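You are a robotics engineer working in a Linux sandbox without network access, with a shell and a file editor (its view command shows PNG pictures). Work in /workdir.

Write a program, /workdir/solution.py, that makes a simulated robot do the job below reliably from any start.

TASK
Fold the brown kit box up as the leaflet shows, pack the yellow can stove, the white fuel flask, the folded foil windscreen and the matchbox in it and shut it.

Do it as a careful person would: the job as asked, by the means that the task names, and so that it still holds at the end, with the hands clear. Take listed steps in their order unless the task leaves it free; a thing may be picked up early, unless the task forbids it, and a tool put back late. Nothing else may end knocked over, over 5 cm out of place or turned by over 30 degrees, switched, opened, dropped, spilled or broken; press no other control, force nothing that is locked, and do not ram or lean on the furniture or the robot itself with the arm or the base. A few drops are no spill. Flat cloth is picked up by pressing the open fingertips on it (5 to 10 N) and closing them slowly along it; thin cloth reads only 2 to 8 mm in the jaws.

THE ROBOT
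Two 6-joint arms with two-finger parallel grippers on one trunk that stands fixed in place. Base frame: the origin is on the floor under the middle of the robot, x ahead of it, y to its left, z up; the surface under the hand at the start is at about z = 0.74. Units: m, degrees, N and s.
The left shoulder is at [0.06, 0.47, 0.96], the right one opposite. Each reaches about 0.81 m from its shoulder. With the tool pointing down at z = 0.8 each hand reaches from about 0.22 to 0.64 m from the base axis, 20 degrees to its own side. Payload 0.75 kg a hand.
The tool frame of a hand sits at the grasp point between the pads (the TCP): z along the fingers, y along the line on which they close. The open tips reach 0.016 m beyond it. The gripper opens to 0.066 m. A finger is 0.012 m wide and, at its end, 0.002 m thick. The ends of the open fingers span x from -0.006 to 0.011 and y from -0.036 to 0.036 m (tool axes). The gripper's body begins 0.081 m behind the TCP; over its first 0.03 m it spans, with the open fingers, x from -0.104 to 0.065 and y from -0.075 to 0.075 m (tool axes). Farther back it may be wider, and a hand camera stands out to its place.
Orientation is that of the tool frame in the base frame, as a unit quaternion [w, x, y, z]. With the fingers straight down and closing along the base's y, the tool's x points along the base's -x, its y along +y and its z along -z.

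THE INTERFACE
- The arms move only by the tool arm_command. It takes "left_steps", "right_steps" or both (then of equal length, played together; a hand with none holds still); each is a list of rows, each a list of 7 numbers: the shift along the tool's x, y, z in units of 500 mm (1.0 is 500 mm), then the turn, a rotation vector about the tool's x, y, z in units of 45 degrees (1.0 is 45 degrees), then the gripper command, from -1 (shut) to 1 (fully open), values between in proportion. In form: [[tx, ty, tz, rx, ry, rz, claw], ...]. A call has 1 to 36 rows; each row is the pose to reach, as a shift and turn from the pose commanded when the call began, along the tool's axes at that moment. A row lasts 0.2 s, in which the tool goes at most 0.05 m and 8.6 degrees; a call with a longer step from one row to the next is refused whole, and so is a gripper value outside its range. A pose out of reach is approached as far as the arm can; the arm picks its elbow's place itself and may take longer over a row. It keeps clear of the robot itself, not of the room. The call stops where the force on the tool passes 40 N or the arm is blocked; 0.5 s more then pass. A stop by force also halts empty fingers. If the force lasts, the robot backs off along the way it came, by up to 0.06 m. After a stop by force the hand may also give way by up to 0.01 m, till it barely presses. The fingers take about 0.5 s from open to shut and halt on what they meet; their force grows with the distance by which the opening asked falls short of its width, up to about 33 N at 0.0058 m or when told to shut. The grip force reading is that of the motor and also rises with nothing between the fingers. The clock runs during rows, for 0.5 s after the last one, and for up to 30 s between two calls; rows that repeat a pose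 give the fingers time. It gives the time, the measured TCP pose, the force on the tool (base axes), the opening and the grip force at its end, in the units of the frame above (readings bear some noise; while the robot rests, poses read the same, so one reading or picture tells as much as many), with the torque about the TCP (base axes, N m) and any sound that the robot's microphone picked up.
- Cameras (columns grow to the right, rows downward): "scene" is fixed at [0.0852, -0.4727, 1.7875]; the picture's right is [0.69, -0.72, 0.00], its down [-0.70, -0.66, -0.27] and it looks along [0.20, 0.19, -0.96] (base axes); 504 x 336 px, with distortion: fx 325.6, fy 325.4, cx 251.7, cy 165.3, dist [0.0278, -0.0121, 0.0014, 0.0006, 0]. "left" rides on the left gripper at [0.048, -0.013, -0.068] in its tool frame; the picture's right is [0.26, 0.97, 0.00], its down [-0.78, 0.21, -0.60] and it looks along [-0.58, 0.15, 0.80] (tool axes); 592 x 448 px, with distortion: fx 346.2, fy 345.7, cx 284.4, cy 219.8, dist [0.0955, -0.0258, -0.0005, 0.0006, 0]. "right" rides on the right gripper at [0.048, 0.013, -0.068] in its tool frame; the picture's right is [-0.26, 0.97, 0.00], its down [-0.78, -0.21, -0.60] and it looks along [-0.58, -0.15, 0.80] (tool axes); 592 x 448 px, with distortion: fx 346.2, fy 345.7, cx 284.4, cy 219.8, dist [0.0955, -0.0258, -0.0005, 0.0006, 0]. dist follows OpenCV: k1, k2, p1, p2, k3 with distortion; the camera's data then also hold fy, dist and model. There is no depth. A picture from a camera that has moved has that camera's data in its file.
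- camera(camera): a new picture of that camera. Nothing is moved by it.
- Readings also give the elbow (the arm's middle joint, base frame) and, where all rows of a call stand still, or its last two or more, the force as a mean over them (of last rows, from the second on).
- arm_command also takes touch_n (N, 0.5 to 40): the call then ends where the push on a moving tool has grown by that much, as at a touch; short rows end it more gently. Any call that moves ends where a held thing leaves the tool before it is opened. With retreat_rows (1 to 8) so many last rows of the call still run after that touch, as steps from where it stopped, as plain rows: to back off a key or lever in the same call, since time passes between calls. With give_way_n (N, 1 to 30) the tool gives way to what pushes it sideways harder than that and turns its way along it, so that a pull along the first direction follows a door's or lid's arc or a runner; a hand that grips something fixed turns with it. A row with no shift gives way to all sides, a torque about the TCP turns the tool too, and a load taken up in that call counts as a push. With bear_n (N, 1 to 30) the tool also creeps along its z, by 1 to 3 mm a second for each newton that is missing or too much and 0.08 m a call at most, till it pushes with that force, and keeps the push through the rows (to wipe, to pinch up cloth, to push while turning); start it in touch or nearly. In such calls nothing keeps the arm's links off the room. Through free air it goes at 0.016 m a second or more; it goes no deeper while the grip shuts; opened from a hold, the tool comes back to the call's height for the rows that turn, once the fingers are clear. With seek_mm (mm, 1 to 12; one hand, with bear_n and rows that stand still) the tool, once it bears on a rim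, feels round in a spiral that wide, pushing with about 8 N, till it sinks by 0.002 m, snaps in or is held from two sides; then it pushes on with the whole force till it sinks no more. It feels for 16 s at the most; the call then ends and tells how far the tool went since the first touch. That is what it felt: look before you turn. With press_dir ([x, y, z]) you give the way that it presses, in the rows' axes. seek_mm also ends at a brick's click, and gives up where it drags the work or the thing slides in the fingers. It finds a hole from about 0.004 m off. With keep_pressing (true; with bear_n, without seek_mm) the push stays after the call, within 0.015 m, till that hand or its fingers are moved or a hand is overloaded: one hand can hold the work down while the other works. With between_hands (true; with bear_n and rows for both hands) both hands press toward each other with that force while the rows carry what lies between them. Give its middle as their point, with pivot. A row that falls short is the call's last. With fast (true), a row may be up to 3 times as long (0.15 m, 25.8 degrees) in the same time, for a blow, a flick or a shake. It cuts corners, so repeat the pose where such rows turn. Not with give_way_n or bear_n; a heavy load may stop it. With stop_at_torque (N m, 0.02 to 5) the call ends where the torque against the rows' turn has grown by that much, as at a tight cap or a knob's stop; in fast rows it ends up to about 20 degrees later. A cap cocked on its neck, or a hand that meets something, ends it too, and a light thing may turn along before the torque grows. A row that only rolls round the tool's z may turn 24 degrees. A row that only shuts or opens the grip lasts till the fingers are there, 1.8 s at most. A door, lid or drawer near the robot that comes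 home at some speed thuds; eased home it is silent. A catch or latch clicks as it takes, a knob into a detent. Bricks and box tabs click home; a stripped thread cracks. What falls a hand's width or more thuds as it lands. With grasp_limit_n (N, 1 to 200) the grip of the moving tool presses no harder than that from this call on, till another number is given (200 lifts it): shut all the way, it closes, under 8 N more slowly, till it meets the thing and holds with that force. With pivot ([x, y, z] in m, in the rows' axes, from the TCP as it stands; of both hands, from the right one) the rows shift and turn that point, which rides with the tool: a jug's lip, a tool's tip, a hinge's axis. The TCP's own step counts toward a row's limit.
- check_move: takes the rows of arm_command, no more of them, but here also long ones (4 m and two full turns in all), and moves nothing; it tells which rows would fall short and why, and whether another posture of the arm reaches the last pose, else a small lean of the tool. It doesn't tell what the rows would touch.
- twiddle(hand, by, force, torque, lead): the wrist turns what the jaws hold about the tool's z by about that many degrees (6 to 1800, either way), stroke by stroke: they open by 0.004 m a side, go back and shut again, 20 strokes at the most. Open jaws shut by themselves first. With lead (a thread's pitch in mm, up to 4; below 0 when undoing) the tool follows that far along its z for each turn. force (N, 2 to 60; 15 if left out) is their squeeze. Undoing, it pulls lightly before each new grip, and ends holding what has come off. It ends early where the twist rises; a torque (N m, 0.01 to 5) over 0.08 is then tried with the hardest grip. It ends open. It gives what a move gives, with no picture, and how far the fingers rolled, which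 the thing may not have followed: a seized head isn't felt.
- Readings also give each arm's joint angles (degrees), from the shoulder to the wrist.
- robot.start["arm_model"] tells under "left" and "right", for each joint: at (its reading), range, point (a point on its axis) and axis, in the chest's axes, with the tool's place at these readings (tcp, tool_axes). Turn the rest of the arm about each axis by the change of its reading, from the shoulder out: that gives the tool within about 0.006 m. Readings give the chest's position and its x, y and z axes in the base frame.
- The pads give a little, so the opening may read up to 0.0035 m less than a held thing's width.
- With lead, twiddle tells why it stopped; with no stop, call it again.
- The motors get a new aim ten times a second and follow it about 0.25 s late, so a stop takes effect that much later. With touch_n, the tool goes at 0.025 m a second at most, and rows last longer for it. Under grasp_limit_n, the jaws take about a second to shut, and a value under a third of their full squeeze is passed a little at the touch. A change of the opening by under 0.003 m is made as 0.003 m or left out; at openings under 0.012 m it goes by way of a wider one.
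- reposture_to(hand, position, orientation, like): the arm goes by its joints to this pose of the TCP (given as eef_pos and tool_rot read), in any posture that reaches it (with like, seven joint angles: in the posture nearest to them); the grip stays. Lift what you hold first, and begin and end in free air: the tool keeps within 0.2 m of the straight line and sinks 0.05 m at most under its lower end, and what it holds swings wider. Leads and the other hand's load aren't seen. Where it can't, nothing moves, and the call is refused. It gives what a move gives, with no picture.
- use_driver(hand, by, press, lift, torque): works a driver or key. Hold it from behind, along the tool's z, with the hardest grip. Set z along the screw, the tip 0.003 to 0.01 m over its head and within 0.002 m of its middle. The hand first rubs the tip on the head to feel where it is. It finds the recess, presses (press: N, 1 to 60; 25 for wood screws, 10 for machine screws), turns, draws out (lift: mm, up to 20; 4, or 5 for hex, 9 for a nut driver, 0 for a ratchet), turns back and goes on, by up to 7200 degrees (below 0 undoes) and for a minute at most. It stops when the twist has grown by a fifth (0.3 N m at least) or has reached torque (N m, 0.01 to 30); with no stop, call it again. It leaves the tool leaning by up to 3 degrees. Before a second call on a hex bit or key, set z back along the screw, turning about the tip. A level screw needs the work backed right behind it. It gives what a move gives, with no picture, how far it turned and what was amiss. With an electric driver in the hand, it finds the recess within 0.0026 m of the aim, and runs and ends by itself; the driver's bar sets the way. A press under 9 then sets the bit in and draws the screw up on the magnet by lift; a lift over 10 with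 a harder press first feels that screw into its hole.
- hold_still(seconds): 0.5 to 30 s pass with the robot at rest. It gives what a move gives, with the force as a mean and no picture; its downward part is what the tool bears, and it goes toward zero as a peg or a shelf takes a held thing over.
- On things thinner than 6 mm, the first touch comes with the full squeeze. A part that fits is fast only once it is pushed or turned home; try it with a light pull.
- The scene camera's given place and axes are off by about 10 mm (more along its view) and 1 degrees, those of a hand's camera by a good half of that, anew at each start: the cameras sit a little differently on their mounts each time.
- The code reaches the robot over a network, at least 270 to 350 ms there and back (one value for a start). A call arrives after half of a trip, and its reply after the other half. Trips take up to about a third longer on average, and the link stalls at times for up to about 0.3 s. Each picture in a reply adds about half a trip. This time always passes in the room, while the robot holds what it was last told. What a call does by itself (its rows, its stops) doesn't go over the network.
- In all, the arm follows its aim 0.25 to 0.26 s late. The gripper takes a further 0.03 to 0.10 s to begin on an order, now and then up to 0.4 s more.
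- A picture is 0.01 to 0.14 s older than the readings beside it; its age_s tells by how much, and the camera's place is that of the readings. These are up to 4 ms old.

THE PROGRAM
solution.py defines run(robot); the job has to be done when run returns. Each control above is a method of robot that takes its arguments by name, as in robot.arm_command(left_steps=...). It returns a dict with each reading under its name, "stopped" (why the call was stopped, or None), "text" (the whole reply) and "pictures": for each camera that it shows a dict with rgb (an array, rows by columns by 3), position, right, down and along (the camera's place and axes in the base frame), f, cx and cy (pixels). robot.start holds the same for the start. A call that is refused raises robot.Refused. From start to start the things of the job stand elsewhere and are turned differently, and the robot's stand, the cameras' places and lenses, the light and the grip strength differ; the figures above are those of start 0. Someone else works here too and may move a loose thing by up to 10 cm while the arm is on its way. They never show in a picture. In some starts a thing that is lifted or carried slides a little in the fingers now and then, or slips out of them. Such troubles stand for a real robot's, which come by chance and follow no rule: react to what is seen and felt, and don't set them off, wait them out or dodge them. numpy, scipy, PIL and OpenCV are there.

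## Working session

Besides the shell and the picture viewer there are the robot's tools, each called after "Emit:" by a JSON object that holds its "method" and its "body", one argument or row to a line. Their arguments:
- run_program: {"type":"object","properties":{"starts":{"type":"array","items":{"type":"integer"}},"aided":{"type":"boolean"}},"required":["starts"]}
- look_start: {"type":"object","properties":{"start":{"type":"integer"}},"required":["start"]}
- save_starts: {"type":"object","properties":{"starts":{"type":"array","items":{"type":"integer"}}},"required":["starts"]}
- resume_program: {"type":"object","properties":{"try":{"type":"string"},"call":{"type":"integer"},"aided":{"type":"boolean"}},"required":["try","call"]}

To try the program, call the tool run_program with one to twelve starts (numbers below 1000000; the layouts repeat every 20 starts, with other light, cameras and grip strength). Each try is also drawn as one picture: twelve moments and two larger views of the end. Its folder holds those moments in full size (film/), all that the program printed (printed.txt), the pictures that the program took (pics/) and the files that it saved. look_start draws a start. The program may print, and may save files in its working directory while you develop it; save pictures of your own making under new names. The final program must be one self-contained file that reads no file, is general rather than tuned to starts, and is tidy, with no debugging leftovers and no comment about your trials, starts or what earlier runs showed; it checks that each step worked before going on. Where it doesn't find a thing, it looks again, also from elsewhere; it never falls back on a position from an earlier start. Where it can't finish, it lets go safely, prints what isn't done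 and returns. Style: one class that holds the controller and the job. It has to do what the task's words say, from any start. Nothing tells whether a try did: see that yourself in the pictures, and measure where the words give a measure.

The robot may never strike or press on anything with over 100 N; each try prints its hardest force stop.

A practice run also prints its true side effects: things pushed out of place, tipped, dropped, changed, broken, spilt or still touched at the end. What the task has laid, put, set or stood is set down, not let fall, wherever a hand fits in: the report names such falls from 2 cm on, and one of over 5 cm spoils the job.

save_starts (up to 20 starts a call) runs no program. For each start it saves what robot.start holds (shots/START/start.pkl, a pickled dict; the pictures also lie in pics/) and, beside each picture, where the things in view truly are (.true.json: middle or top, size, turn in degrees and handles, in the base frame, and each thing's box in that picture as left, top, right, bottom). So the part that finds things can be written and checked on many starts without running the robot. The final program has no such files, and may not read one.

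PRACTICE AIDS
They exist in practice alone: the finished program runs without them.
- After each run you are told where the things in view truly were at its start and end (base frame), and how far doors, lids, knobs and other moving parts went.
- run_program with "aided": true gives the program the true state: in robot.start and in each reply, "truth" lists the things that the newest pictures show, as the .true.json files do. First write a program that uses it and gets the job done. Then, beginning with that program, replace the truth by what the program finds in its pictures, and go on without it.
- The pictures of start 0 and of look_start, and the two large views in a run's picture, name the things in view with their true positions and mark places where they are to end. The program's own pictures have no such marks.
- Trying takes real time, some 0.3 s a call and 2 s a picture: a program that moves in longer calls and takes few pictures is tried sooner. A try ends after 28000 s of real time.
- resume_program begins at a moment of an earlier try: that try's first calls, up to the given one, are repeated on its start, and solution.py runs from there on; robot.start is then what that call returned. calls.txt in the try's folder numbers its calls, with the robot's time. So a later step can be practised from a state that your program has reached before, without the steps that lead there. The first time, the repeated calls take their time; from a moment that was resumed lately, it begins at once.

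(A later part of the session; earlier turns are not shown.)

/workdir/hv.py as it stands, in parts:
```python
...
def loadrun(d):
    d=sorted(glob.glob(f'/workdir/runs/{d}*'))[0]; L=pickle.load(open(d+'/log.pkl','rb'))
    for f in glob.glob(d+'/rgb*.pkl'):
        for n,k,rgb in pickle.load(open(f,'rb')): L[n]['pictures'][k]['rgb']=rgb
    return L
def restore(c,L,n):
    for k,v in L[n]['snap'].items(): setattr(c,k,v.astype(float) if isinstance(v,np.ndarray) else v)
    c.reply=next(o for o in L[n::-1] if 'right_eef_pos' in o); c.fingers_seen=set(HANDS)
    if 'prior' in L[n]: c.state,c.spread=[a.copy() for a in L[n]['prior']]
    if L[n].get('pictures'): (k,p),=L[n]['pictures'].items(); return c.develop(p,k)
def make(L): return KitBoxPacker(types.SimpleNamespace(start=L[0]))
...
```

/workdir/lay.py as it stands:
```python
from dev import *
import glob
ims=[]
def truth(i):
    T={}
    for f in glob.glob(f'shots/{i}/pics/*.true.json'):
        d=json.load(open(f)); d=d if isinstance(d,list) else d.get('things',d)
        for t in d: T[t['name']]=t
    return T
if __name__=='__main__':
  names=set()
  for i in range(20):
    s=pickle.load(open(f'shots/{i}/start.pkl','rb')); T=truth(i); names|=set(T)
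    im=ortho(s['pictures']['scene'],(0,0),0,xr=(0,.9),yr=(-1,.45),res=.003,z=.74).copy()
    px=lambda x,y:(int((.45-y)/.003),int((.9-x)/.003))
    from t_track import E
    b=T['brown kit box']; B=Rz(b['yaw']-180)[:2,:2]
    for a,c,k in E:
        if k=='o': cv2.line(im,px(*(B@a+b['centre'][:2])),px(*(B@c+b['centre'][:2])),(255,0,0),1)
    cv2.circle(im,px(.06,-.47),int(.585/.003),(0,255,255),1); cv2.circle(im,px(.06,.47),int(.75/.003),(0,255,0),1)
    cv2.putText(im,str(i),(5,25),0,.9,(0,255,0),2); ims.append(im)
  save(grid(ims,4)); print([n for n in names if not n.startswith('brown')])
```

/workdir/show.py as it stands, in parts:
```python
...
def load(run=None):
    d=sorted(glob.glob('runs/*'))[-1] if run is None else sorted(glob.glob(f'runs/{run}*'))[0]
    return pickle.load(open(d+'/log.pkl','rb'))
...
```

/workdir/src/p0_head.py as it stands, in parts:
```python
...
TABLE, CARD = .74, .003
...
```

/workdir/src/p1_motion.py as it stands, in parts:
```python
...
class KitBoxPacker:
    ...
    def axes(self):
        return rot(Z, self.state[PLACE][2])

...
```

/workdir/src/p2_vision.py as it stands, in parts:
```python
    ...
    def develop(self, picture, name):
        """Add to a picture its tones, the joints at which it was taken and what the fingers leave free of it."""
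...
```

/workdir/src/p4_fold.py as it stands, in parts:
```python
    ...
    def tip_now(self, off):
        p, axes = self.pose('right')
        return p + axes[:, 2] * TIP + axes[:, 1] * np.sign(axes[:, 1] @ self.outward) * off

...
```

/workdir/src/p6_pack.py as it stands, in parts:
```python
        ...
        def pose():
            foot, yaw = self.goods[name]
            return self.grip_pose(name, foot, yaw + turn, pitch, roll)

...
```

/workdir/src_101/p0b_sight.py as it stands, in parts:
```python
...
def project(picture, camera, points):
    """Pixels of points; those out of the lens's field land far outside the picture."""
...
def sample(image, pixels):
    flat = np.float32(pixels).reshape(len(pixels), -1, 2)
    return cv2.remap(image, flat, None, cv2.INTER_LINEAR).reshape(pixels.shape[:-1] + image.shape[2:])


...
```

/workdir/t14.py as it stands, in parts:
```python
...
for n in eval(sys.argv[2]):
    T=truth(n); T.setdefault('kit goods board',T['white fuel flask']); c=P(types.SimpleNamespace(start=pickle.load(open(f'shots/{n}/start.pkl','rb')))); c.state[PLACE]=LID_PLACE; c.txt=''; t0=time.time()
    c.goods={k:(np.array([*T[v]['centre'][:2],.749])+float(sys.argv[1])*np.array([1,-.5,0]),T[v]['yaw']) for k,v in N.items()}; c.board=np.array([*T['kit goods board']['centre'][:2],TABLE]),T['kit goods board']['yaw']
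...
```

```bash
cd /workdir; cp -r src src_103; for d in runs/103*; do echo == $d; ls $d | tr '\n' ' '; wc $d/out.txt; grep -n -E 'STEP|WRONG|TROUBLE|DONE' $d/out.txt | cut -c1-60; done; grep -E '^V#' runs/103_start122/out.txt | cut -c1-90 | awk '{printf "%s | ", $0} NR%2==0{print ""}'
```

```text
== runs/103_start122
calls.txt film film.png log.pkl out.txt pics printed.txt rgb0.pkl rgb1.pkl rgb2.pkl solution.py   365  4549 24433 runs/103_start122/out.txt
14:#32 STEP fold_sides e[-2 -1 -2] F[4 -1 -0] w66.0/0 b[389 
81:#260 STEP fold_ears e[-0 -0 -1] F[-1 1 -5] w66.0/0 b[429 
103:#322 STEP fold_front e[-1 -0 -3] F[8 4 -0] w65.8/0 b[436
156:WRONG front wall
182:WRONG place
187:#531 STEP fold_lid_edges e[1 -0 -4] F[-0 0 -5] w0.1/0 b[
282:#845 STEP pack e[2 0 -2] F[-0 0 -5] w65.8/0 b[408 -373]5
336:#1023 STEP close e[-2 -0 -1] F[9 2 -2] w65.7/0 b[408 -37
348:WRONG near wing
361:WRONG place
363:WRONG back wall flap
365:#1075 DONE e[-2 -0 -6] F[-1 -0 2] w66.0/0 b[371 -296]-1 
== runs/103_start136
calls.txt film film.png log.pkl out.txt pics printed.txt rgb0.pkl rgb1.pkl rgb2.pkl solution.py   389  4901 26565 runs/103_start136/out.txt
17:#32 STEP fold_sides e[2 -1 -3] F[0 -1 -2] w66.0/0 b[390 -
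92:#275 STEP fold_ears e[-1 -1 -2] F[5 1 -0] w66.0/0 b[421 -
112:#327 STEP fold_front e[1 -1 -2] F[-1 1 -5] w66.0/0 b[411
212:#607 STEP fold_lid_edges e[-0 -1 -4] F[1 1 -5] w0.0/0 b[
310:#904 STEP pack e[2 1 -1] F[1 1 -4] w66.0/0 b[392 -377]3 
357:#1061 STEP close e[2 -2 1] F[8 1 -1] w65.5/0 b[392 -377]
389:TROUBLE a move is beyond the reach of the left arm
== runs/103_start149
calls.txt film film.png log.pkl out.txt pics printed.txt rgb0.pkl rgb1.pkl rgb2.pkl solution.py   393  5119 26482 runs/103_start149/out.txt
14:#35 STEP fold_sides e[-3 -0 -1] F[4 0 0] w65.9/0 b[448 -2
103:WRONG place
105:WRONG near side
107:#316 STEP fold_ears e[0 0 0] F[-1 0 1] w65.9/0 b[439 -39
124:#368 STEP fold_front e[-0 -0 -3] F[1 -1 -6] w65.9/0 b[42
250:#714 STEP fold_lid_edges e[-1 0 -4] F[-1 -0 -5] w0.0/6 b
270:WRONG place
344:WRONG near wing
361:WRONG near wing
367:WRONG near wing
393:TROUBLE the near wing does not stay up
V#7 r 0.89 p-11,-3,0 e5.4,-2.1,-1.1  | V#9 r 0.85 p0,0,0 e-5.3,6.7,2.7  | 
V#11 r 0.87 p0,0,0 e-0.5,1.2,1.2  | V#13 r 0.90 p0,0,0 e-0.2,1.1,-0.9  | 
V#15 r 0.86 p0,0,0 e-0.4,-0.7,-0.1  | V#18 r 0.87 p0,0,0 e-0.4,0.9,-0.2  | 
V#20 r 0.94 p0,0,0 e0.6,-1.4,-0.5  | V#22 r 0.89 p0,0,0 e-1.0,-0.6,-0.5  | 
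V#24 r 0.83! p0,0,0 e-0.4,-0.9,-0.2  | V#24 r 0.86 p0,0,0 e-0.7,-2.5,-0.3  | 
V#27 l 0.91 p0,0,0 e2.7,-5.7,-1.0  | V#29 l 0.83 p0,0,0 e-0.9,1.3,0.3  | 
V#31 l 0.87 p0,0,0 e-0.1,0.2,0.0  | V#34 r 0.93 p0,0,0 e0.6,2.0,0.2  | 
V#46 r 0.92 p-6,14,-3 e1.0,1.9,-0.1  | V#69 r 0.93 p11,7,-1 e0.0,1.8,0.2 SL:6/5 | 
V#95 r 0.91 p6,3,-1 e0.5,1.6,-0.1 SL:15/15 | V#113 r 0.91 p12,7,-1 e0.8,2.2,0.7 SL:20/23 | 
V#123 r 0.93 p-7,-1,0 e0.6,2.0,-0.1  | V#140 r 0.92 p15,7,-2 e1.4,2.2,0.0 SL:30/32 | 
V#160 r 0.89 p16,5,-1 e2.2,2.0,0.0 SL:73/73 | V#181 r 0.89 p10,3,-1 e1.4,1.4,0.0 SL:87/86 eLF:0/-5 eLB:-0/-6 | 
V#184 r 0.90 p1,1,0 e1.1,2.8,0.4 eLB:-0/-6 | V#207 r 0.90 p-5,3,1 e0.1,2.8,0.8 SR:21/20 eLB:-0/-6 | 
V#223 r 0.91 p-7,4,2 e1.8,3.6,1.0 SR:33/34 eLB:-0/-6 | V#243 r 0.89 p-5,4,1 e0.8,2.7,1.1 SR:79/78 eLB:-0/-6 | 
V#260 r 0.86 p-7,3,1 e0.1,2.7,0.8 SR:89/87 eLB:-0/-6 eRF:-0/-9 eRB:0/-9 | V#262 r 0.91 p0,3,1 e2.6,2.8,0.6 eLF:-0/-5 eLB:-0/-6 eRF:-0/-9 eRB:0/-9 | 
V#273 r 0.91 p2,7,-0 e2.4,3.9,0.8 eLF:86/84 eLB:-0/-6 eRF:-0/-9 eRB:0/-9 | V#275 r 0.82! p2,4,1 e1.6,2.4,0.9 eLB:-1/-6 eRF:-0/-9 eRB:0/-9 | 
V#275 r 0.81! p2,4,1 e1.7,2.4,0.9 eLB:-1/-6 eRF:-0/-9 eRB:0/-9 | V#275 r 0.82 p2,4,1 e1.6,2.4,0.9 eLB:-1/-6 eRF:-0/-9 eRB:0/-9 | 
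V#286 r 0.86 p2,0,3 e1.7,2.1,1.3 eLB:84/85 eRF:-0/-9 eRB:0/-9 | V#288 r 0.85 p2,2,1 e2.3,2.8,1.1 eRF:-0/-9 eRB:-0/-9 | 
V#299 r 0.86 p11,-2,-3 e2.5,2.2,0.8 eRF:-0/-9 eRB:83/83 | V#301 r 0.86 p3,2,1 e3.7,4.4,1.0 eRF:-0/-9 | 
V#312 r 0.47! p22,30,15 e28.0,28.1,14.9 eRF:90/76 VAGUE near front ear | V#312 r 0.88 p22,30,15 e1.5,4.7,0.4 SR:83/88 eRF:78/76 | 
V#322 r 0.89 p-5,4,-0 e2.2,3.3,0.1 SR:82/88 eRB:86/83 | V#324 r 0.87 p2,3,0 e2.1,5.5,0.1 eRB:86/83 | 
V#348 r 0.86 p3,10,0 e2.5,3.6,0.4 eLB:80/84 eRB:86/83 I:11/18 | V#363 r 0.87 p5,14,0 e2.9,4.2,0.3 eLB:79/84 eRB:86/83 I:23/28 | 
V#379 r 0.88 p2,5,1 e2.0,3.8,1.0 eLB:80/84 eRB:86/83 I:44/46 | V#397 r 0.87 p2,10,1 e3.7,3.6,0.7 eLB:79/84 eRB:86/83 I:87/87 | 
V#413 r 0.88 p3,12,1 e1.7,4.2,0.7 eLB:80/84 eRB:86/83 I:93/93 | V#420 r 0.88 p2,8,1 e2.2,3.9,1.0 eLB:79/84 eRB:86/83 | 
V#422 r 0.88 p2,4,1 e4.0,3.5,1.3 eLB:79/84 eRB:86/83 | V#437 r 0.89 p5,9,1 e3.0,4.4,1.1 eLB:79/84 eRB:88/83 F:17/16 | 
V#452 r 0.86 p4,12,0 e2.8,4.7,0.3 eLB:79/84 eRB:90/82 F:30/28 | V#467 r 0.76! p2,7,0 e4.0,0.9,-0.1 eLF:90/84 eLB:79/84 eRB:91/82 F:15/48 VAGUE front wall | 
V#467 r 0.76! p2,7,0 e4.7,0.5,0.1 eLF:90/84 eLB:79/84 eRB:87/82 F:15/48 VAGUE front wall | V#467 r 0.75! p2,7,0 e4.4,0.6,0.1 eLF:90/84 eLB:79/84 eRB:87/82 F:15/48 VAGUE front wall | 
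V#467 r 0.76 p2,7,0 e4.7,0.5,0.1 eLF:90/84 eLB:79/84 eRB:87/82 F:15/48 | V#467 r 0.89 p5,0,0 e4.4,1.1,0.1 eLF:90/84 eLB:79/84 eRB:87/82 | 
V#469 r 0.92 p4,1,0 e3.4,3.4,0.0 eLF:90/84 eLB:79/84 eRB:89/82 | V#476 r 0.87 p3,6,0 e3.0,5.0,-0.1 eLF:90/84 eLB:79/84 eRB:92/82 | 
V#480 l 0.80 p3,5,-0 e2.2,4.6,-0.1 eLF:90/84 eRB:92/82 | V#482 l 0.87 p2,5,-0 e2.5,3.3,-0.2 eLF:90/84 eRB:92/82 | 
V#523 r 0.87 p6,-6,3 e6.9,2.1,-0.6 SR:84/89 eLB:80/84 eRF:83/90 eRB:87/82 | V#523 r 0.86 p0,0,0 e6.3,2.4,-0.6 SR:85/89 eLB:79/84 eRF:83/90 eRB:87/82 | 
V#533 r 0.91 p6,3,-1 e-0.4,1.2,0.1 SR:85/89 eLB:79/84 eRB:87/82 | V#540 r 0.91 p2,-5,1 e-0.8,0.9,0.1 SR:85/89 eLB:79/84 eRB:87/82 | 
V#563 r 0.93 p2,-4,1 e-1.3,1.0,0.2 SR:85/89 eLB:79/84 eRB:87/82 fl:3/3 | V#589 r 0.93 p-0,-6,0 e-2.3,1.5,0.2 SR:85/89 eLB:79/84 eRB:87/82 fl:19/21 | 
V#604 r 0.77! p-1,-17,0 e-1.1,-16.1,-0.0 SR:85/89 eLB:79/84 eRB:87/82 fl:63/34 VAGUE flap | V#604 r 0.95 p-1,-17,0 e-2.6,-0.1,0.1 SR:85/89 eLB:79/84 eRB:87/82 fl:35/34 | 
V#611 r 0.93 p3,-1,1 e-2.1,0.7,0.4 SR:85/89 eLB:79/84 eRB:87/82 | V#629 r 0.89 p-2,-4,0 e-3.2,0.8,0.6 SR:85/89 eLB:79/84 eRB:87/82 fl:83/92 | 
V#646 r 0.92 p-4,-5,1 e-5.4,-1.1,1.0 SR:85/89 eLB:79/84 eRB:87/82 fl:97/99 | V#648 r 0.87 p-5,-1,1 e0.5,-0.2,0.7  | 
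V#669 r 0.87 p6,-5,2 e0.7,0.8,0.2 wL:0/3 | V#691 r 0.90 p5,-2,2 e1.4,0.3,0.3 wL:15/21 | 
V#698 r 0.89 p3,-5,1 e1.8,-0.3,-0.0 wL:15/21 | V#714 r 0.87 p8,-5,2 e0.7,-0.1,0.0 wL:36/40 | 
V#732 r 0.90 p8,-2,1 e0.4,0.3,-0.1 wL:92/91 | V#739 r 0.85 p4,-5,1 e0.2,0.5,0.8 SL:95/90 | 
V#742 r 0.89 p0,0,1 e-0.8,0.8,0.3 SL:94/90 | V#762 r 0.89 p-2,1,0 e-0.9,1.1,0.5 SL:93/90 SR:85/89 wL:87/91 wR:1/0 fl:103/99 | 
V#783 r 0.89 p-2,-1,-0 e-0.1,0.6,-0.1 SL:93/90 SR:84/89 wL:87/91 wR:5/0 fl:103/99 | V#807 r 0.90 p-1,-0,-1 e0.4,1.4,-0.6 SL:93/90 SR:83/89 wL:87/91 wR:15/19 fl:103/99 | 
V#825 r 0.89 p-5,0,-1 e-0.5,1.2,0.4 SL:93/89 SR:83/89 wL:86/91 wR:40/39 fl:103/99 | V#845 r 0.90 p-3,-1,-1 e-0.1,1.3,-0.3 SL:93/89 SR:84/89 wL:86/91 wR:96/92 fl:103/99 | 
V#847 r 0.85 p-0,1,-0 e3.9,0.4,0.1 eRF:78/90 F:94/90 I:101/95 | V#865 r 0.85 p4,0,0 e4.9,-0.0,-0.3 eRF:80/90 F:96/90 I:101/95 | 
V#877 r 0.87 p5,-0,-0 e4.0,0.2,0.0 eLF:94/90 eRF:79/90 F:96/90 I:101/95 | V#900 r 0.87 p4,0,0 e4.6,0.7,-0.1 eLF:94/90 eRF:79/90 F:96/90 I:101/95 | 
V#931 r 0.86 p5,1,-0 e4.6,1.1,-0.1 eLF:97/90 eRF:80/90 F:96/90 | V#968 r 0.86 p5,1,-0 e4.3,0.7,0.0 eLF:98/90 eRF:80/90 F:93/90 | 
V#1003 r 0.87 p4,1,0 e4.3,0.8,0.1 eLF:97/90 eRF:79/90 | V#1019 r 0.86 p4,1,0 e3.0,2.5,0.2 eLF:98/90 eRF:81/90 | 
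V#1025 r 0.88 p3,2,0 e3.7,2.4,0.1 eLF:98/90 eLB:80/84 eRF:82/90 eRB:78/82 | V#1032 r 0.85 p4,6,1 e4.3,3.7,0.5 eLF:98/90 eRF:81/90 F:93/90 | 
V#1034 r 0.87 p4,4,1 e3.9,3.2,0.2 eLF:98/90 eRF:82/90 F:95/90 wR:84 fl:98 | V#1045 r 0.87 p3,3,0 e3.8,1.1,0.3 eLF:98/90 eRF:82/90 F:95/90 | 
V#1057 r 0.88 p3,0,-1 e3.5,1.8,-0.1 eLF:98/90 eRF:81/90 F:95/90 L:19 wR:77/92 | V#1057 r 0.89 p3,2,-0 e3.8,1.7,-0.1 eLF:98/90 eRF:80/90 F:96/90 | 
V#1072 r 0.83 p4,17,1 e5.2,6.8,0.6 eRF:86/90 eRB:85/90 F:96/90 B:63/88 L:100/93 fl:73/87 | V#1072 r 0.82 p0,0,0 e4.7,6.1,0.5 eRF:86/90 eRB:85/90 F:96/90 B:63/88 L:100/93 fl:73/87 | 
V#1072 r 0.86 p5,6,1 e4.7,6.2,0.5 eRF:86/90 eRB:85/90 F:96/90 B:84/88 L:99/93 | 
```

View /workdir/runs/103_start122/film.png

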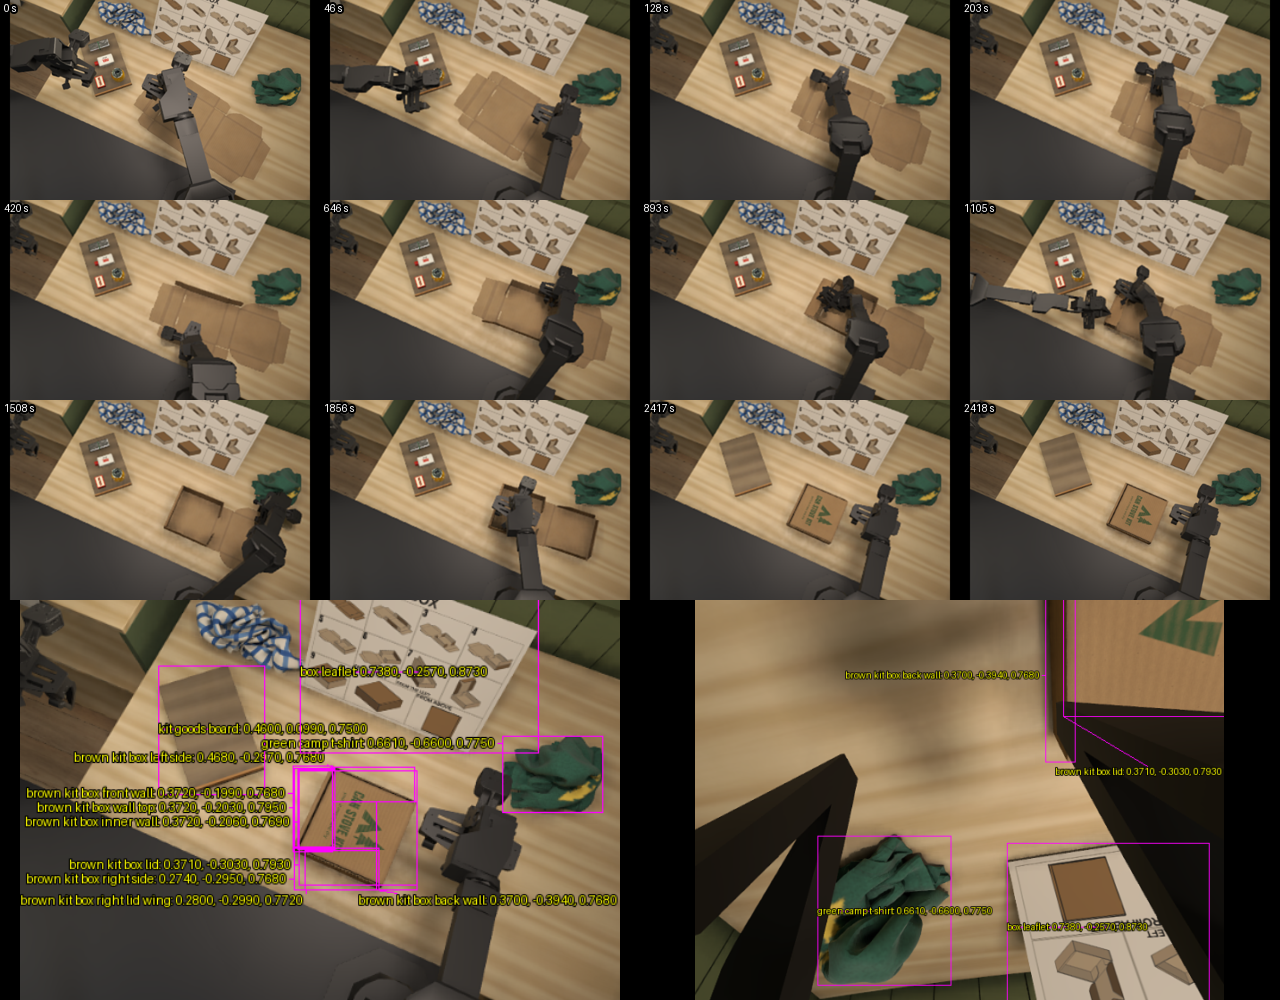

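```bash
cd /workdir && sed -n '336,365p' runs/103_start122/out.txt | cut -c1-150; echo; sed -n '357,389p' runs/103_start136/out.txt | cut -c1-190
```

```text
#1023 STEP close e[-2 -0 -1] F[9 2 -2] w65.7/0 b[408 -373]5   
V#1025 r 0.88 p3,2,0 e3.7,2.4,0.1 eLF:98/90 eLB:80/84 eRF:82/90 eRB:78/82
#1030 shifted e[-1 -2 -5] F[-0 -1 -5] w30.1/0 b[369 -282]-1 SL=90  
V#1032 r 0.85 p4,6,1 e4.3,3.7,0.5 eLF:98/90 eRF:81/90 F:93/90
V#1034 r 0.87 p4,4,1 e3.9,3.2,0.2 eLF:98/90 eRF:82/90 F:95/90 wR:84 fl:98
#1043 holding e[1 -0 3] F[-1 3 12] w1.8/34 b[370 -282]-1   
V#1045 r 0.87 p3,3,0 e3.8,1.1,0.3 eLF:98/90 eRF:82/90 F:95/90
#1049 raised 40 e[-4 -2 -4] F[-7 -4 0] w2.2/14 b[370 -282]-1 L=17 fl=96  
#1050 raised 76 e[-2 -3 -2] F[-9 -7 1] w2.2/14 b[371 -281]0 eRB=87 L=20 fl=66  
#1051 raised 112 e[-3 0 -2] F[-11 -8 1] w2.4/13 b[372 -281]0 eRB=89 L=35 fl=29  
#1055 released e[0 -1 -3] F[0 -1 -5] w30.3/0 b[371 -281]0 eRB=84 L=16 fl=71  
V#1057 r 0.88 p3,0,-1 e3.5,1.8,-0.1 eLF:98/90 eRF:81/90 F:95/90 L:19 wR:77/92
WRONG near wing
V#1057 r 0.89 p3,2,-0 e3.8,1.7,-0.1 eLF:98/90 eRF:80/90 F:96/90
#1059 behind e[-2 0 -1] F[1 -2 3] w0.0/26 b[371 -281]0 B=33  
#1060 B up e[0 -5 -1] F[0 -2 4] w0.0/26 b[371 -281]0 B=90 L=37  
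#1061 54 e[-0 -3 -2] F[-6 -4 2] w0.0/26 b[371 -281]0 L=52  
#1062 forked e[0 -1 -3] F[-7 -7 0] w64.0/0 b[371 -281]-1 fl=74  
#1063 tucked e[-1 2 -0] F[-6 -6 1] w31.9/0 b[371 -281]-1 L=62 fl=107  
#1064 left off e[-0 2 -0] F[-5 -5 2] w32.3/1 b[371 -282]-1   
#1065 in e[-0 0 -2] F[-5 -10 4] w21.7/3 b[372 -286]-1 L=82 fl=126  
#1067 level e[-3 -2 -4] F[7 8 -4] w39.9/0 b[371 -288]-1 L=85 fl=92  
#1068 down e[-2 -1 -2] F[1 1 4] w16.3/0 b[371 -296]-1 L=92 fl=87  
#1070 off e[-1 0 -4] F[0 0 -6] w16.3/0 b[371 -296]-1   
V#1072 r 0.83 p4,17,1 e5.2,6.8,0.6 eRF:86/90 eRB:85/90 F:96/90 B:63/88 L:100/93 fl:73/87
WRONG place
V#1072 r 0.82 p0,0,0 e4.7,6.1,0.5 eRF:86/90 eRB:85/90 F:96/90 B:63/88 L:100/93 fl:73/87
WRONG back wall flap
V#1072 r 0.86 p5,6,1 e4.7,6.2,0.5 eRF:86/90 eRB:85/90 F:96/90 B:84/88 L:99/93
#1075 DONE e[-2 -0 -6] F[-1 -0 2] w66.0/0 b[371 -296]-1 F=90 T=84 I=95 SR=89 SL=89 eRB=90 B=88 L=93 wL=91 wR=92 fl=87  

#1061 STEP close e[2 -2 1] F[8 1 -1] w65.5/0 b[392 -377]3   
V#1063 r 0.85 p1,-1,-0 e0.8,-0.4,-0.2 eLF:82/90 eRF:82/90
#1068 shifted e[0 -1 -1] F[1 -1 -5] w30.0/0 b[365 -281]0   
V#1070 r 0.87 p-2,2,-1 e-0.6,-0.3,-0.6 eLF:82/90 eRF:81/90
V#1072 r 0.86 p-1,-0,-1 e-0.9,0.0,-0.7 eLF:82/90 eRF:81/90 F:93/90
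#1081 holding e[2 0 5] F[4 -10 11] w1.8/33 b[366 -282]-1   
V#1083 r 0.91 p-2,1,0 e0.4,-0.4,-0.1 eLF:82/90 eRF:81/90 F:93/90
#1087 raised 40 e[-0 1 -0] F[-8 -2 -2] w2.2/15 b[366 -282]-1 L=16 fl=93  
#1088 raised 76 e[-0 -3 -1] F[-6 -6 -2] w2.2/14 b[367 -281]-1 eRB=86 L=21 fl=64  
#1089 raised 112 e[-2 -2 3] F[-7 -7 2] w2.5/14 b[367 -281]-1 eRB=89 L=24 fl=32  
#1093 released e[1 -3 3] F[1 -1 -5] w30.2/0 b[367 -281]-1 eRB=85 L=8 fl=74  
V#1095 r 0.90 p-1,-1,-0 e1.4,-1.0,-0.0 eLF:82/90 eRF:80/90 F:94/90
#1097 behind e[-1 -2 2] F[1 -2 4] w0.8/0 b[367 -281]-1 B=37  
#1098 B up e[1 -3 0] F[1 -3 3] w0.5/0 b[367 -281]-1 eRB=90 L=37  
#1099 54 e[2 -3 2] F[-7 -4 2] w0.8/0 b[367 -281]-1 L=51  
#1100 forked e[1 -1 2] F[-6 -6 0] w64.0/1 b[367 -281]-1   
#1101 tucked e[-0 1 4] F[-5 -6 1] w33.0/0 b[366 -281]-1 L=59 fl=105  
#1102 left off e[-0 1 4] F[-5 -5 1] w33.3/1 b[367 -281]-1   
#1104 in e[4 2 10] F[-7 -9 3] w21.0/3 b[370 -282]-2 L=76 fl=126  
V#1110 r 0.14! p-4,276,-3 e0.1,279.8,-1.6 eLF:82/90 eRF:80/90 F:94/90 B:26 L:23 fl:66 VAGUE back wall lid flap
V#1110 r 0.29! p-4,276,-3 e116.0,222.0,-8.2 SL:85/89 eLF:82/90 eRF:80/90 F:94/90 B:25 L:30 fl:66 VAGUE back wall lid flap
V#1110 r 0.14! p-4,276,-3 e0.1,279.8,-1.6 eLF:82/90 eRF:80/90 F:94/90 B:26 L:23 fl:66 VAGUE back wall lid flap
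V#1110 r 0.33! p-4,276,-3 e115.9,222.1,-8.5 SL:85/89 eLF:82/90 eRF:80/90 F:95/90 B:26 L:30 fl:66 VAGUE back wall lid flap
V#1112 r 0.14! p-4,276,-3 e0.5,277.8,-1.5 eLF:82/90 eRF:80/90 F:97/90 B:29 L:32 fl:66/75 VAGUE back wall lid flap
V#1112 r 0.38! p-4,276,-3 e150.6,411.5,-11.1 SL:93/89 eLF:82/90 eRF:80/90 F:95/90 B:38 L:34 fl:64/75 VAGUE back wall lid flap
V#1112 r 0.14! p-4,276,-3 e0.5,277.8,-1.5 eLF:82/90 eRF:80/90 F:97/90 B:29 L:32 fl:66/75 VAGUE back wall lid flap
V#1112 r 0.30! p-4,276,-3 e172.0,392.6,-5.8 SL:84/89 SR:94/89 eLF:82/90 eRF:80/90 F:95/90 B:41 L:36 fl:66/75 VAGUE back wall lid flap
V#1114 r 0.27! p-4,276,-3 e-6.6,276.5,-4.3 eLF:82/90 eRF:80/90 B:24 L:23 fl:57 VAGUE back wall lid flap
V#1114 r 0.85 p-4,276,-3 e4.6,-4.6,-1.0 SR:96 eLF:80/90 eRF:83/90 B:36 L:48 wR:92 fl:66 VAGUE flap
V#1116 r 0.81! p5,-5,-1 e5.3,-2.7,-0.8 SR:96/89 B:36/44 L:48/38 fl:66/75 VAGUE flap
V#1116 r 0.83 p5,-5,-1 e4.4,-0.9,-0.3 SR:96/89 B:36/44 L:48/38 fl:70/75
V#1118 r 0.89 p4,-1,-0 e5.1,-0.5,-0.2 eRF:82/90 B:40 L:44/38 wL:89/95 fl:68/75
TROUBLE a move is beyond the reach of the left arm
```

```bash
cd /workdir && sed -n '316,393p' runs/103_start149/out.txt | sed -E 's/ e[LR][FB]:[^ ]*//g; s/ S[LR]:[^ ]*//g' | cut -c1-120
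```

```text
#911  released e[-2 -1 -5] F[-1 -1 -5] w65.9/0 b[384 -380]-2 wL=93  
V#913 r 0.89 p7,-3,1 e0.9,-1.1,0.3 wL:94/93
#918 shifted e[-1 -1 -6] F[-1 -0 -5] w30.0/0 b[395 -388]2   
V#920 r 0.90 p4,-2,0 e1.8,0.1,-0.4
V#923 r 0.91 p2,0,-0 e0.4,0.7,-0.0 
#935  to 0 tilt -2 w 49 e[2 -0 1] F[-6 5 22] w43.3/6 b[396 -389]2   
#936  to 0 tilt -0 w 49 e[2 -0 0] F[-6 4 21] w43.3/6 b[396 -389]2 wR=2  
#937  to 18 tilt 13 w 48 e[6 -0 -1] F[-3 2 16] w40.3/0 b[396 -389]2   
V#941 r 0.89 p-1,1,-0 e-0.5,-0.7,0.5 wR:-5/0
#953  to 0 tilt -4 w 48 e[-1 -0 -0] F[-9 6 29] w48.5/9 b[397 -389]2   
#954  to 0 tilt -2 w 48 e[2 -0 -0] F[-5 4 24] w41.8/2 b[397 -389]2   
#955  to 5 tilt 4 w 48 e[4 0 -1] F[-5 4 22] w41.1/0 b[397 -389]2   
V#959 r 0.90 p-2,-1,0 e-0.5,-1.1,0.5 wL:89/93 wR:9/0
#967  to 28 tilt 13 w 62 e[6 0 -1] F[-2 4 15] w53.6/0 b[397 -388]2   
#968  to 48 tilt 26 w 59 e[9 0 -3] F[-2 2 20] w48.8/0 b[397 -389]2   
#969  to 67 tilt 39 w 55 e[11 1 -3] F[-5 1 27] w47.4/0 b[397 -389]2   
#972  released e[-1 0 -2] F[-1 2 -5] w64.4/0 b[396 -388]2   
V#974 r 0.90 p0,-1,1 e0.8,-1.4,0.1 wL:88/93 wR:8/0
#982  to 28 tilt 13 w 62 e[6 -0 -2] F[-2 2 12] w53.6/0 b[396 -388]2   
#983  to 47 tilt 26 w 59 e[8 -0 -3] F[-6 3 25] w51.8/0 b[396 -388]2   
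#984  to 66 tilt 40 w 54 e[11 -0 -4] F[-4 2 23] w46.2/0 b[396 -388]2   
#987  released e[0 0 -3] F[-1 1 -5] w65.9/0 b[396 -388]2   
V#989 r 0.90 p1,-1,0 e0.6,-1.1,0.0 wL:88/93 wR:3/0
#1001  to 0 tilt -4 w 49 e[-2 -0 -1] F[-8 4 27] w50.0/9 b[397 -389]2   
#1002  to 0 tilt -2 w 49 e[2 -0 -0] F[-5 6 25] w42.9/5 b[397 -389]2   
#1003  to 8 tilt 4 w 48 e[4 -0 -1] F[-5 5 24] w42.9/6 b[397 -389]2 wR=6  
#1004  to 28 tilt 21 w 48 e[8 0 -3] F[-3 2 18] w40.0/0 b[397 -390]2   
V#1008 r 0.89 p-0,-0,0 e0.2,-0.8,0.3 wL:88/93 wR:12/0
WRONG near wing
V#1008 r 0.88 p0,-1,0 e0.1,-0.6,0.4 wL:88/93
#1019  to 0 tilt -3 w 49 e[-2 -1 0] F[-9 5 20] w49.6/9 b[398 -390]2   
#1020  to 0 tilt -1 w 49 e[2 -0 0] F[-6 3 21] w43.3/9 b[398 -390]2 wR=2  
#1021  to 11 tilt 9 w 48 e[4 -0 -1] F[-6 5 22] w42.9/9 b[398 -390]2 wR=11  
#1023  to 30 tilt 26 w 48 e[8 -0 -2] F[-5 2 13] w40.7/0 b[398 -390]2   
V#1028 r 0.88 p-1,0,0 e0.2,-0.9,0.3 wL:88/93 wR:9/0
#1036  to 29 tilt 13 w 61 e[6 -0 -2] F[-2 2 13] w54.0/0 b[398 -390]2   
#1037  to 49 tilt 27 w 58 e[9 -0 -3] F[-3 1 20] w49.2/0 b[398 -390]2   
#1038  to 69 tilt 41 w 54 e[13 -0 -5] F[-4 2 25] w42.5/0 b[398 -390]2   
#1041  released e[1 0 -3] F[1 2 -5] w65.9/0 b[397 -390]2   
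V#1043 r 0.90 p1,-1,0 e0.4,-0.8,-0.2 wL:88/93 wR:0/0
#1054  to 0 tilt -3 w 49 e[1 -0 0] F[-6 3 21] w42.5/6 b[398 -391]2   
#1055  to 0 tilt -1 w 49 e[2 -0 0] F[-5 4 21] w42.5/6 b[398 -391]2 wR=2  
#1056  to 10 tilt 9 w 48 e[4 -0 -0] F[-5 4 21] w42.5/7 b[398 -391]2 wR=10  
#1057  to 30 tilt 26 w 48 e[9 0 -2] F[-2 2 21] w38.9/0 b[398 -391]2   
V#1061 r 0.89 p-1,0,-0 e0.2,-1.1,-0.0 wL:88/93 wR:19/0
WRONG near wing
V#1061 r 0.87 p0,-1,-0 e0.2,-0.9,0.0 wL:88/93
#1074  to 0 tilt -2 w 49 e[1 0 0] F[-5 5 21] w41.8/3 b[398 -391]2   
#1075  to 0 tilt -0 w 49 e[2 -0 0] F[-6 6 25] w41.8/3 b[398 -391]2 wR=2  
#1076  to 15 tilt 13 w 48 e[6 0 -2] F[-3 3 18] w40.0/0 b[398 -391]2   
V#1080 r 0.88 p0,-1,0 e0.0,-0.9,0.1 wL:88/93 wR:21/0
WRONG near wing
V#1080 r 0.87 p0,-1,0 e-0.0,-0.7,0.1 wL:88/93
#1092  to 0 tilt -3 w 48 e[2 -1 0] F[-6 4 20] w42.2/3 b[398 -392]2   
#1093  to 0 tilt -1 w 48 e[2 -1 0] F[-4 3 23] w42.2/3 b[398 -392]2   
#1094  to 10 tilt 9 w 48 e[5 -1 -1] F[-3 3 18] w41.1/0 b[398 -392]2   
V#1098 r 0.90 p-0,-1,0 e0.6,-1.1,-0.5 wL:88/93 wR:1/0
#1109  to 0 tilt -3 w 49 e[1 -0 0] F[-6 4 18] w42.2/2 b[398 -392]2   
#1110  to 0 tilt -1 w 49 e[2 -0 -0] F[-5 3 19] w42.2/2 b[398 -392]2   
#1111  to 11 tilt 9 w 48 e[4 -0 -1] F[-3 2 18] w41.1/0 b[398 -392]2   
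V#1115 r 0.90 p1,-1,-0 e0.4,-0.9,-0.4 wL:88/93 wR:0/0
#1126  to 0 tilt -3 w 49 e[1 -0 1] F[-6 4 19] w42.9/6 b[398 -392]2   
#1127  to 0 tilt -1 w 49 e[1 -0 0] F[-7 5 25] w42.9/7 b[398 -392]2   
#1128  to 10 tilt 9 w 48 e[3 -0 -0] F[-6 3 21] w42.9/7 b[398 -392]2 wR=11  
#1129  to 30 tilt 26 w 48 e[7 -0 -2] F[-4 2 19] w40.3/0 b[398 -392]2   
V#1133 r 0.90 p0,0,-0 e0.6,-1.3,-0.4 wL:88/93 wR:8/0
#1142  to 28 tilt 13 w 63 e[7 -1 -2] F[-0 1 15] w55.5/1 b[398 -392]2   
#1143  to 47 tilt 26 w 60 e[10 -1 -3] F[-3 1 24] w50.7/0 b[398 -392]2   
#1144  to 67 tilt 39 w 55 e[13 -1 -4] F[-3 1 28] w44.8/0 b[397 -392]2   
#1147  released e[1 1 1] F[1 1 -5] w65.9/0 b[396 -391]1   
V#1149 r 0.92 p3,-2,1 e1.0,-1.2,0.5 wL:88/93 wR:6/0
#1160  to 0 tilt -3 w 48 e[-1 -0 -0] F[-7 4 21] w47.0/9 b[396 -392]1   
#1161  to 0 tilt -1 w 48 e[-1 -0 -0] F[-8 4 20] w47.0/9 b[396 -392]1 wR=3  
#1162  to 16 tilt 9 w 48 e[1 -0 -1] F[-8 4 20] w46.6/8 b[396 -392]1 wR=12  
#1163  to 36 tilt 26 w 48 e[5 -0 -2] F[-6 4 24] w45.9/9 b[396 -392]1 wR=29  
#1164  to 50 tilt 39 w 47 e[6 -1 -2] F[-9 2 28] w42.2/9 b[396 -392]1 wR=40  
#1167  released e[-1 0 -1] F[-1 -0 -6] w65.9/0 b[397 -391]2 wR=19  
TROUBLE the near wing does not stay up
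```

```bash
cd /workdir && cat > t16.py <<'EOF'
# tips through flat strokes
from hv import *
import re
def table(d,calls,n_out):
    L=loadrun(d); c=make(L)
    for n in calls:
        o=L[n]
        if o['call']!='arm_command': continue
        restore(c,L,n); c.outward=c.axes@n_out; w=o['right_width']; p,r=c.pose('right')
        i,u=c.tip_now(-w/2)-c.origin,c.tip_now(w/2)-c.origin; N=c.outward
        A={t['name'][14:]:t['now'] for t in o.get('truth',[]) if 'now' in t}
        print(f"{n} t{np.degrees(np.arcsin(r[:,2]@N)):.1f} q{o['right_wrist_torque']@np.cross(N,Z):.2f} Fz{o['right_contact_force'][2]:.0f} Fn{o['right_contact_force']@N:.0f} push{-c.push['right'][2]:.0f} i{i@N*1e3:.1f},{i[2]*1e3:.1f} o{u@N*1e3:.1f},{u[2]*1e3:.1f} g{o['right_finger_force']:.0f} a{A.get(sys.argv[4],np.nan):.0f}")
table(sys.argv[1],eval(sys.argv[2]),eval(sys.argv[3]))
EOF
python3 t16.py 103_start149 '[*range(926,938),*range(992,1005),*range(1152,1165)]' -X 'right lid wing'; echo; python3 t16.py 103_start122 '[*range(745,759),*range(786,803)]' -X 'right lid wing'
```

```text
926 t-5.7 q0.09 Fz6 Fn-2 push3 i94.9,1.8 o143.2,-3.0 g0 a0
927 t-4.9 q-0.63 Fz17 Fn18 push-0 i89.4,1.2 o138.8,-3.0 g2 a0
928 t-4.8 q-0.44 Fz3 Fn12 push-0 i89.5,1.4 o138.9,-2.7 g2 a0
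929 t-4.9 q-0.21 Fz-2 Fn9 push-0 i89.3,1.5 o138.7,-2.7 g2 a0
930 t-6.2 q-0.18 Fz7 Fn-6 push14 i89.8,1.4 o139.1,-3.9 g2 a0
931 t-5.6 q-0.54 Fz13 Fn5 push14 i89.7,1.4 o139.0,-3.4 g2 a0
932 t-5.1 q-0.55 Fz23 Fn7 push14 i89.6,1.2 o139.0,-3.2 g2 a0
933 t-4.6 q-0.76 Fz23 Fn7 push14 i89.6,1.2 o139.0,-2.8 g2 a0
934 t-4.4 q-0.86 Fz24 Fn9 push14 i89.5,1.1 o139.0,-2.7 g10 a0
935 t-2.5 q-0.65 Fz22 Fn6 push14 i89.7,1.3 o133.0,-0.6 g6 a0
936 t-0.9 q-0.65 Fz21 Fn5 push15 i89.9,1.2 o133.2,0.5 g6 a2
937 t11.4 q-0.52 Fz16 Fn3 push16 i90.0,1.7 o129.5,9.7 g0 a0
992 t-5.6 q0.06 Fz6 Fn-1 push3 i94.1,1.8 o143.9,-3.0 g0 a0
993 t-4.8 q-0.69 Fz16 Fn17 push-0 i89.7,1.2 o140.3,-3.0 g4 a0
994 t-4.6 q-0.56 Fz3 Fn13 push-0 i89.8,1.3 o140.4,-2.8 g5 a0
995 t-4.5 q-0.48 Fz-3 Fn11 push-0 i89.9,1.3 o140.4,-2.7 g5 a0
996 t-6.0 q-0.10 Fz10 Fn-5 push14 i90.5,1.3 o140.5,-4.0 g4 a0
997 t-5.5 q-0.64 Fz15 Fn7 push14 i90.5,1.2 o140.5,-3.7 g4 a0
998 t-5.6 q-0.66 Fz18 Fn4 push19 i90.4,1.2 o140.5,-3.7 g4 a0
999 t-5.4 q-0.63 Fz22 Fn4 push23 i90.4,1.1 o140.4,-3.6 g3 a0
1000 t-5.3 q-1.02 Fz23 Fn6 push23 i90.5,1.1 o140.3,-3.6 g10 a0
1001 t-3.4 q-1.16 Fz27 Fn8 push23 i90.5,1.1 o140.4,-1.8 g9 a0
1002 t-1.7 q-0.75 Fz25 Fn5 push21 i90.4,1.2 o133.3,-0.0 g5 a1
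1003 t3.6 q-0.77 Fz24 Fn5 push19 i90.4,1.5 o133.2,4.2 g6 a6
1004 t19.0 q-0.49 Fz18 Fn3 push19 i90.6,1.5 o128.5,14.6 g0 a0
1152 t-5.5 q0.11 Fz3 Fn-2 push3 i94.6,2.4 o144.7,-2.4 g0 a0
1153 t-5.0 q-0.69 Fz12 Fn15 push-0 i87.7,1.6 o138.2,-2.7 g7 a0
1154 t-5.0 q-0.43 Fz1 Fn11 push-0 i87.8,1.8 o138.3,-2.6 g7 a0
1155 t-4.9 q-0.40 Fz-4 Fn10 push-0 i87.9,2.0 o138.4,-2.3 g7 a0
1156 t-6.0 q-0.07 Fz4 Fn-7 push14 i90.0,1.8 o138.5,-3.3 g2 a0
1157 t-5.2 q-0.48 Fz12 Fn6 push14 i89.8,1.7 o138.4,-2.7 g2 a0
1158 t-4.8 q-0.67 Fz20 Fn8 push14 i89.8,1.6 o138.4,-2.6 g2 a0
1159 t-4.6 q-0.99 Fz21 Fn9 push14 i89.8,1.5 o138.2,-2.4 g9 a0
1160 t-2.7 q-0.50 Fz21 Fn6 push14 i89.9,1.6 o136.9,-0.7 g9 a1
1161 t-0.8 q-0.59 Fz20 Fn7 push15 i90.1,1.6 o137.1,1.0 g9 a3
1162 t8.1 q-0.69 Fz20 Fn8 push17 i90.0,1.6 o136.1,8.2 g8 a12
1163 t24.5 q-0.71 Fz24 Fn6 push19 i89.9,1.6 o131.7,20.6 g9 a29
1164 t37.0 q-0.67 Fz28 Fn9 push18 i93.4,2.3 o127.1,27.8 g9 a40

745 t-5.5 q0.47 Fz14 Fn-1 push3 i95.6,4.6 o143.5,0.0 g1 a0
746 t-5.2 q0.37 Fz9 Fn11 push-0 i89.1,4.6 o137.7,0.2 g2 a0
747 t-5.6 q0.08 Fz-4 Fn2 push-0 i83.7,5.7 o131.5,1.0 g0 a0
748 t-5.7 q0.30 Fz11 Fn-3 push14 i84.7,4.8 o132.0,0.1 g0 a0
749 t-5.2 q0.35 Fz18 Fn4 push14 i84.5,4.1 o132.0,-0.2 g0 a0
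750 t-4.4 q0.24 Fz15 Fn4 push14 i84.4,3.8 o132.0,0.1 g0 a0
751 t-4.3 q0.45 Fz20 Fn3 push14 i84.2,3.7 o132.0,0.0 g0 a0
752 t-3.8 q0.35 Fz19 Fn4 push14 i84.3,3.2 o131.9,0.0 g0 a0
753 t-3.2 q0.37 Fz20 Fn5 push14 i84.4,2.4 o132.2,-0.3 g0 a0
754 t-2.6 q-0.54 Fz20 Fn7 push14 i84.3,2.2 o132.1,0.1 g0 a0
755 t-2.5 q-0.49 Fz19 Fn6 push14 i84.4,2.3 o130.0,0.3 g9 a0
756 t-0.8 q-0.58 Fz18 Fn7 push14 i84.3,2.2 o130.0,1.5 g9 a2
757 t8.8 q-0.72 Fz23 Fn6 push17 i84.3,2.6 o129.1,9.5 g8 a12
758 t25.2 q-0.44 Fz20 Fn3 push17 i85.0,3.5 o119.1,19.6 g0 a0
786 t-5.7 q0.40 Fz20 Fn4 push3 i94.6,4.8 o142.2,0.0 g0 a0
787 t-4.3 q0.62 Fz22 Fn19 push-0 i92.3,3.5 o142.0,-0.2 g6 a0
788 t-5.5 q0.04 Fz-1 Fn3 push-0 i82.7,6.2 o130.5,1.6 g0 a1
789 t-5.9 q0.44 Fz17 Fn-5 push14 i81.8,4.9 o128.8,-0.0 g0 a1
790 t-5.3 q0.33 Fz15 Fn0 push14 i81.5,4.4 o128.8,-0.0 g0 a1
791 t-4.9 q0.25 Fz15 Fn2 push14 i81.5,4.0 o128.8,-0.1 g0 a1
792 t-4.4 q0.21 Fz16 Fn3 push14 i81.4,3.5 o128.8,-0.1 g0 a1
793 t-4.0 q0.24 Fz16 Fn2 push14 i81.4,3.1 o128.8,-0.1 g0 a1
794 t-3.6 q0.21 Fz15 Fn4 push14 i81.4,2.7 o128.8,-0.2 g0 a1
795 t-3.1 q0.19 Fz16 Fn3 push14 i81.3,2.4 o128.7,-0.1 g0 a1
796 t-2.7 q-0.52 Fz16 Fn5 push14 i81.3,2.2 o129.4,0.0 g0 a1
797 t-2.4 q-0.39 Fz21 Fn3 push19 i81.3,2.2 o129.1,0.2 g0 a1
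798 t-2.3 q-0.61 Fz20 Fn5 push19 i81.4,2.2 o127.4,0.3 g9 a1
799 t-0.6 q-0.65 Fz21 Fn6 push19 i81.6,2.2 o127.6,1.7 g9 a3
800 t12.5 q-0.73 Fz23 Fn6 push20 i81.5,2.8 o125.8,12.6 g10 a16
801 t24.7 q-0.80 Fz26 Fn7 push20 i81.4,3.1 o122.3,21.9 g7 a28
802 t37.3 q-0.72 Fz28 Fn6 push18 i83.4,3.4 o117.5,29.4 g9 a40
```

```bash
cd /workdir && cat > t17.py <<'EOF'
from hv import *
from lay import truth
ims=[]
for n in range(20):
    T=truth(n); st=pickle.load(open(f'shots/{n}/start.pkl','rb')); c=KitBoxPacker(types.SimpleNamespace(start=st))
    p=c.develop(st['pictures']['scene'],'scene')
    g=np.dstack([*np.mgrid[:130,:260]*.004,np.zeros((130,260))])+[.14,-.95,TABLE]
    im=sample(p['rgb'],project(p,p['camera'],g))[::-1,::-1].copy()
    for x in (.2,.25,.3,.5,.55): im[129-int((x-.14)/.004+.5),::4]=(255,0,0)
    for y in (-.8,-.64,-.385): im[::4,259-int((y+.95)/.004+.5)]=(0,0,255)
    cv2.putText(im,str(n),(3,125),0,.5,(255,255,0),1); ims.append(im)
    print(n,[(k[:12],v['centre'][:2],v.get('yaw')) for k,v in T.items() if 'leaflet' in k or 'shirt' in k])
im=np.vstack([np.hstack(ims[i:i+4]) for i in range(0,20,4)]); cv2.imwrite('v/a.png',cv2.resize(im,None,fx=1.4,fy=1.4)[...,::-1])
EOF
python3 t17.py
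```

```text
0 []
1 []
2 []
3 []
4 []
5 []
6 []
7 []
8 []
9 []
10 []
11 [('box leaflet', [0.677, -0.265], -96.0)]
12 []
13 []
14 []
15 []
16 []
17 []
18 []
19 []
```

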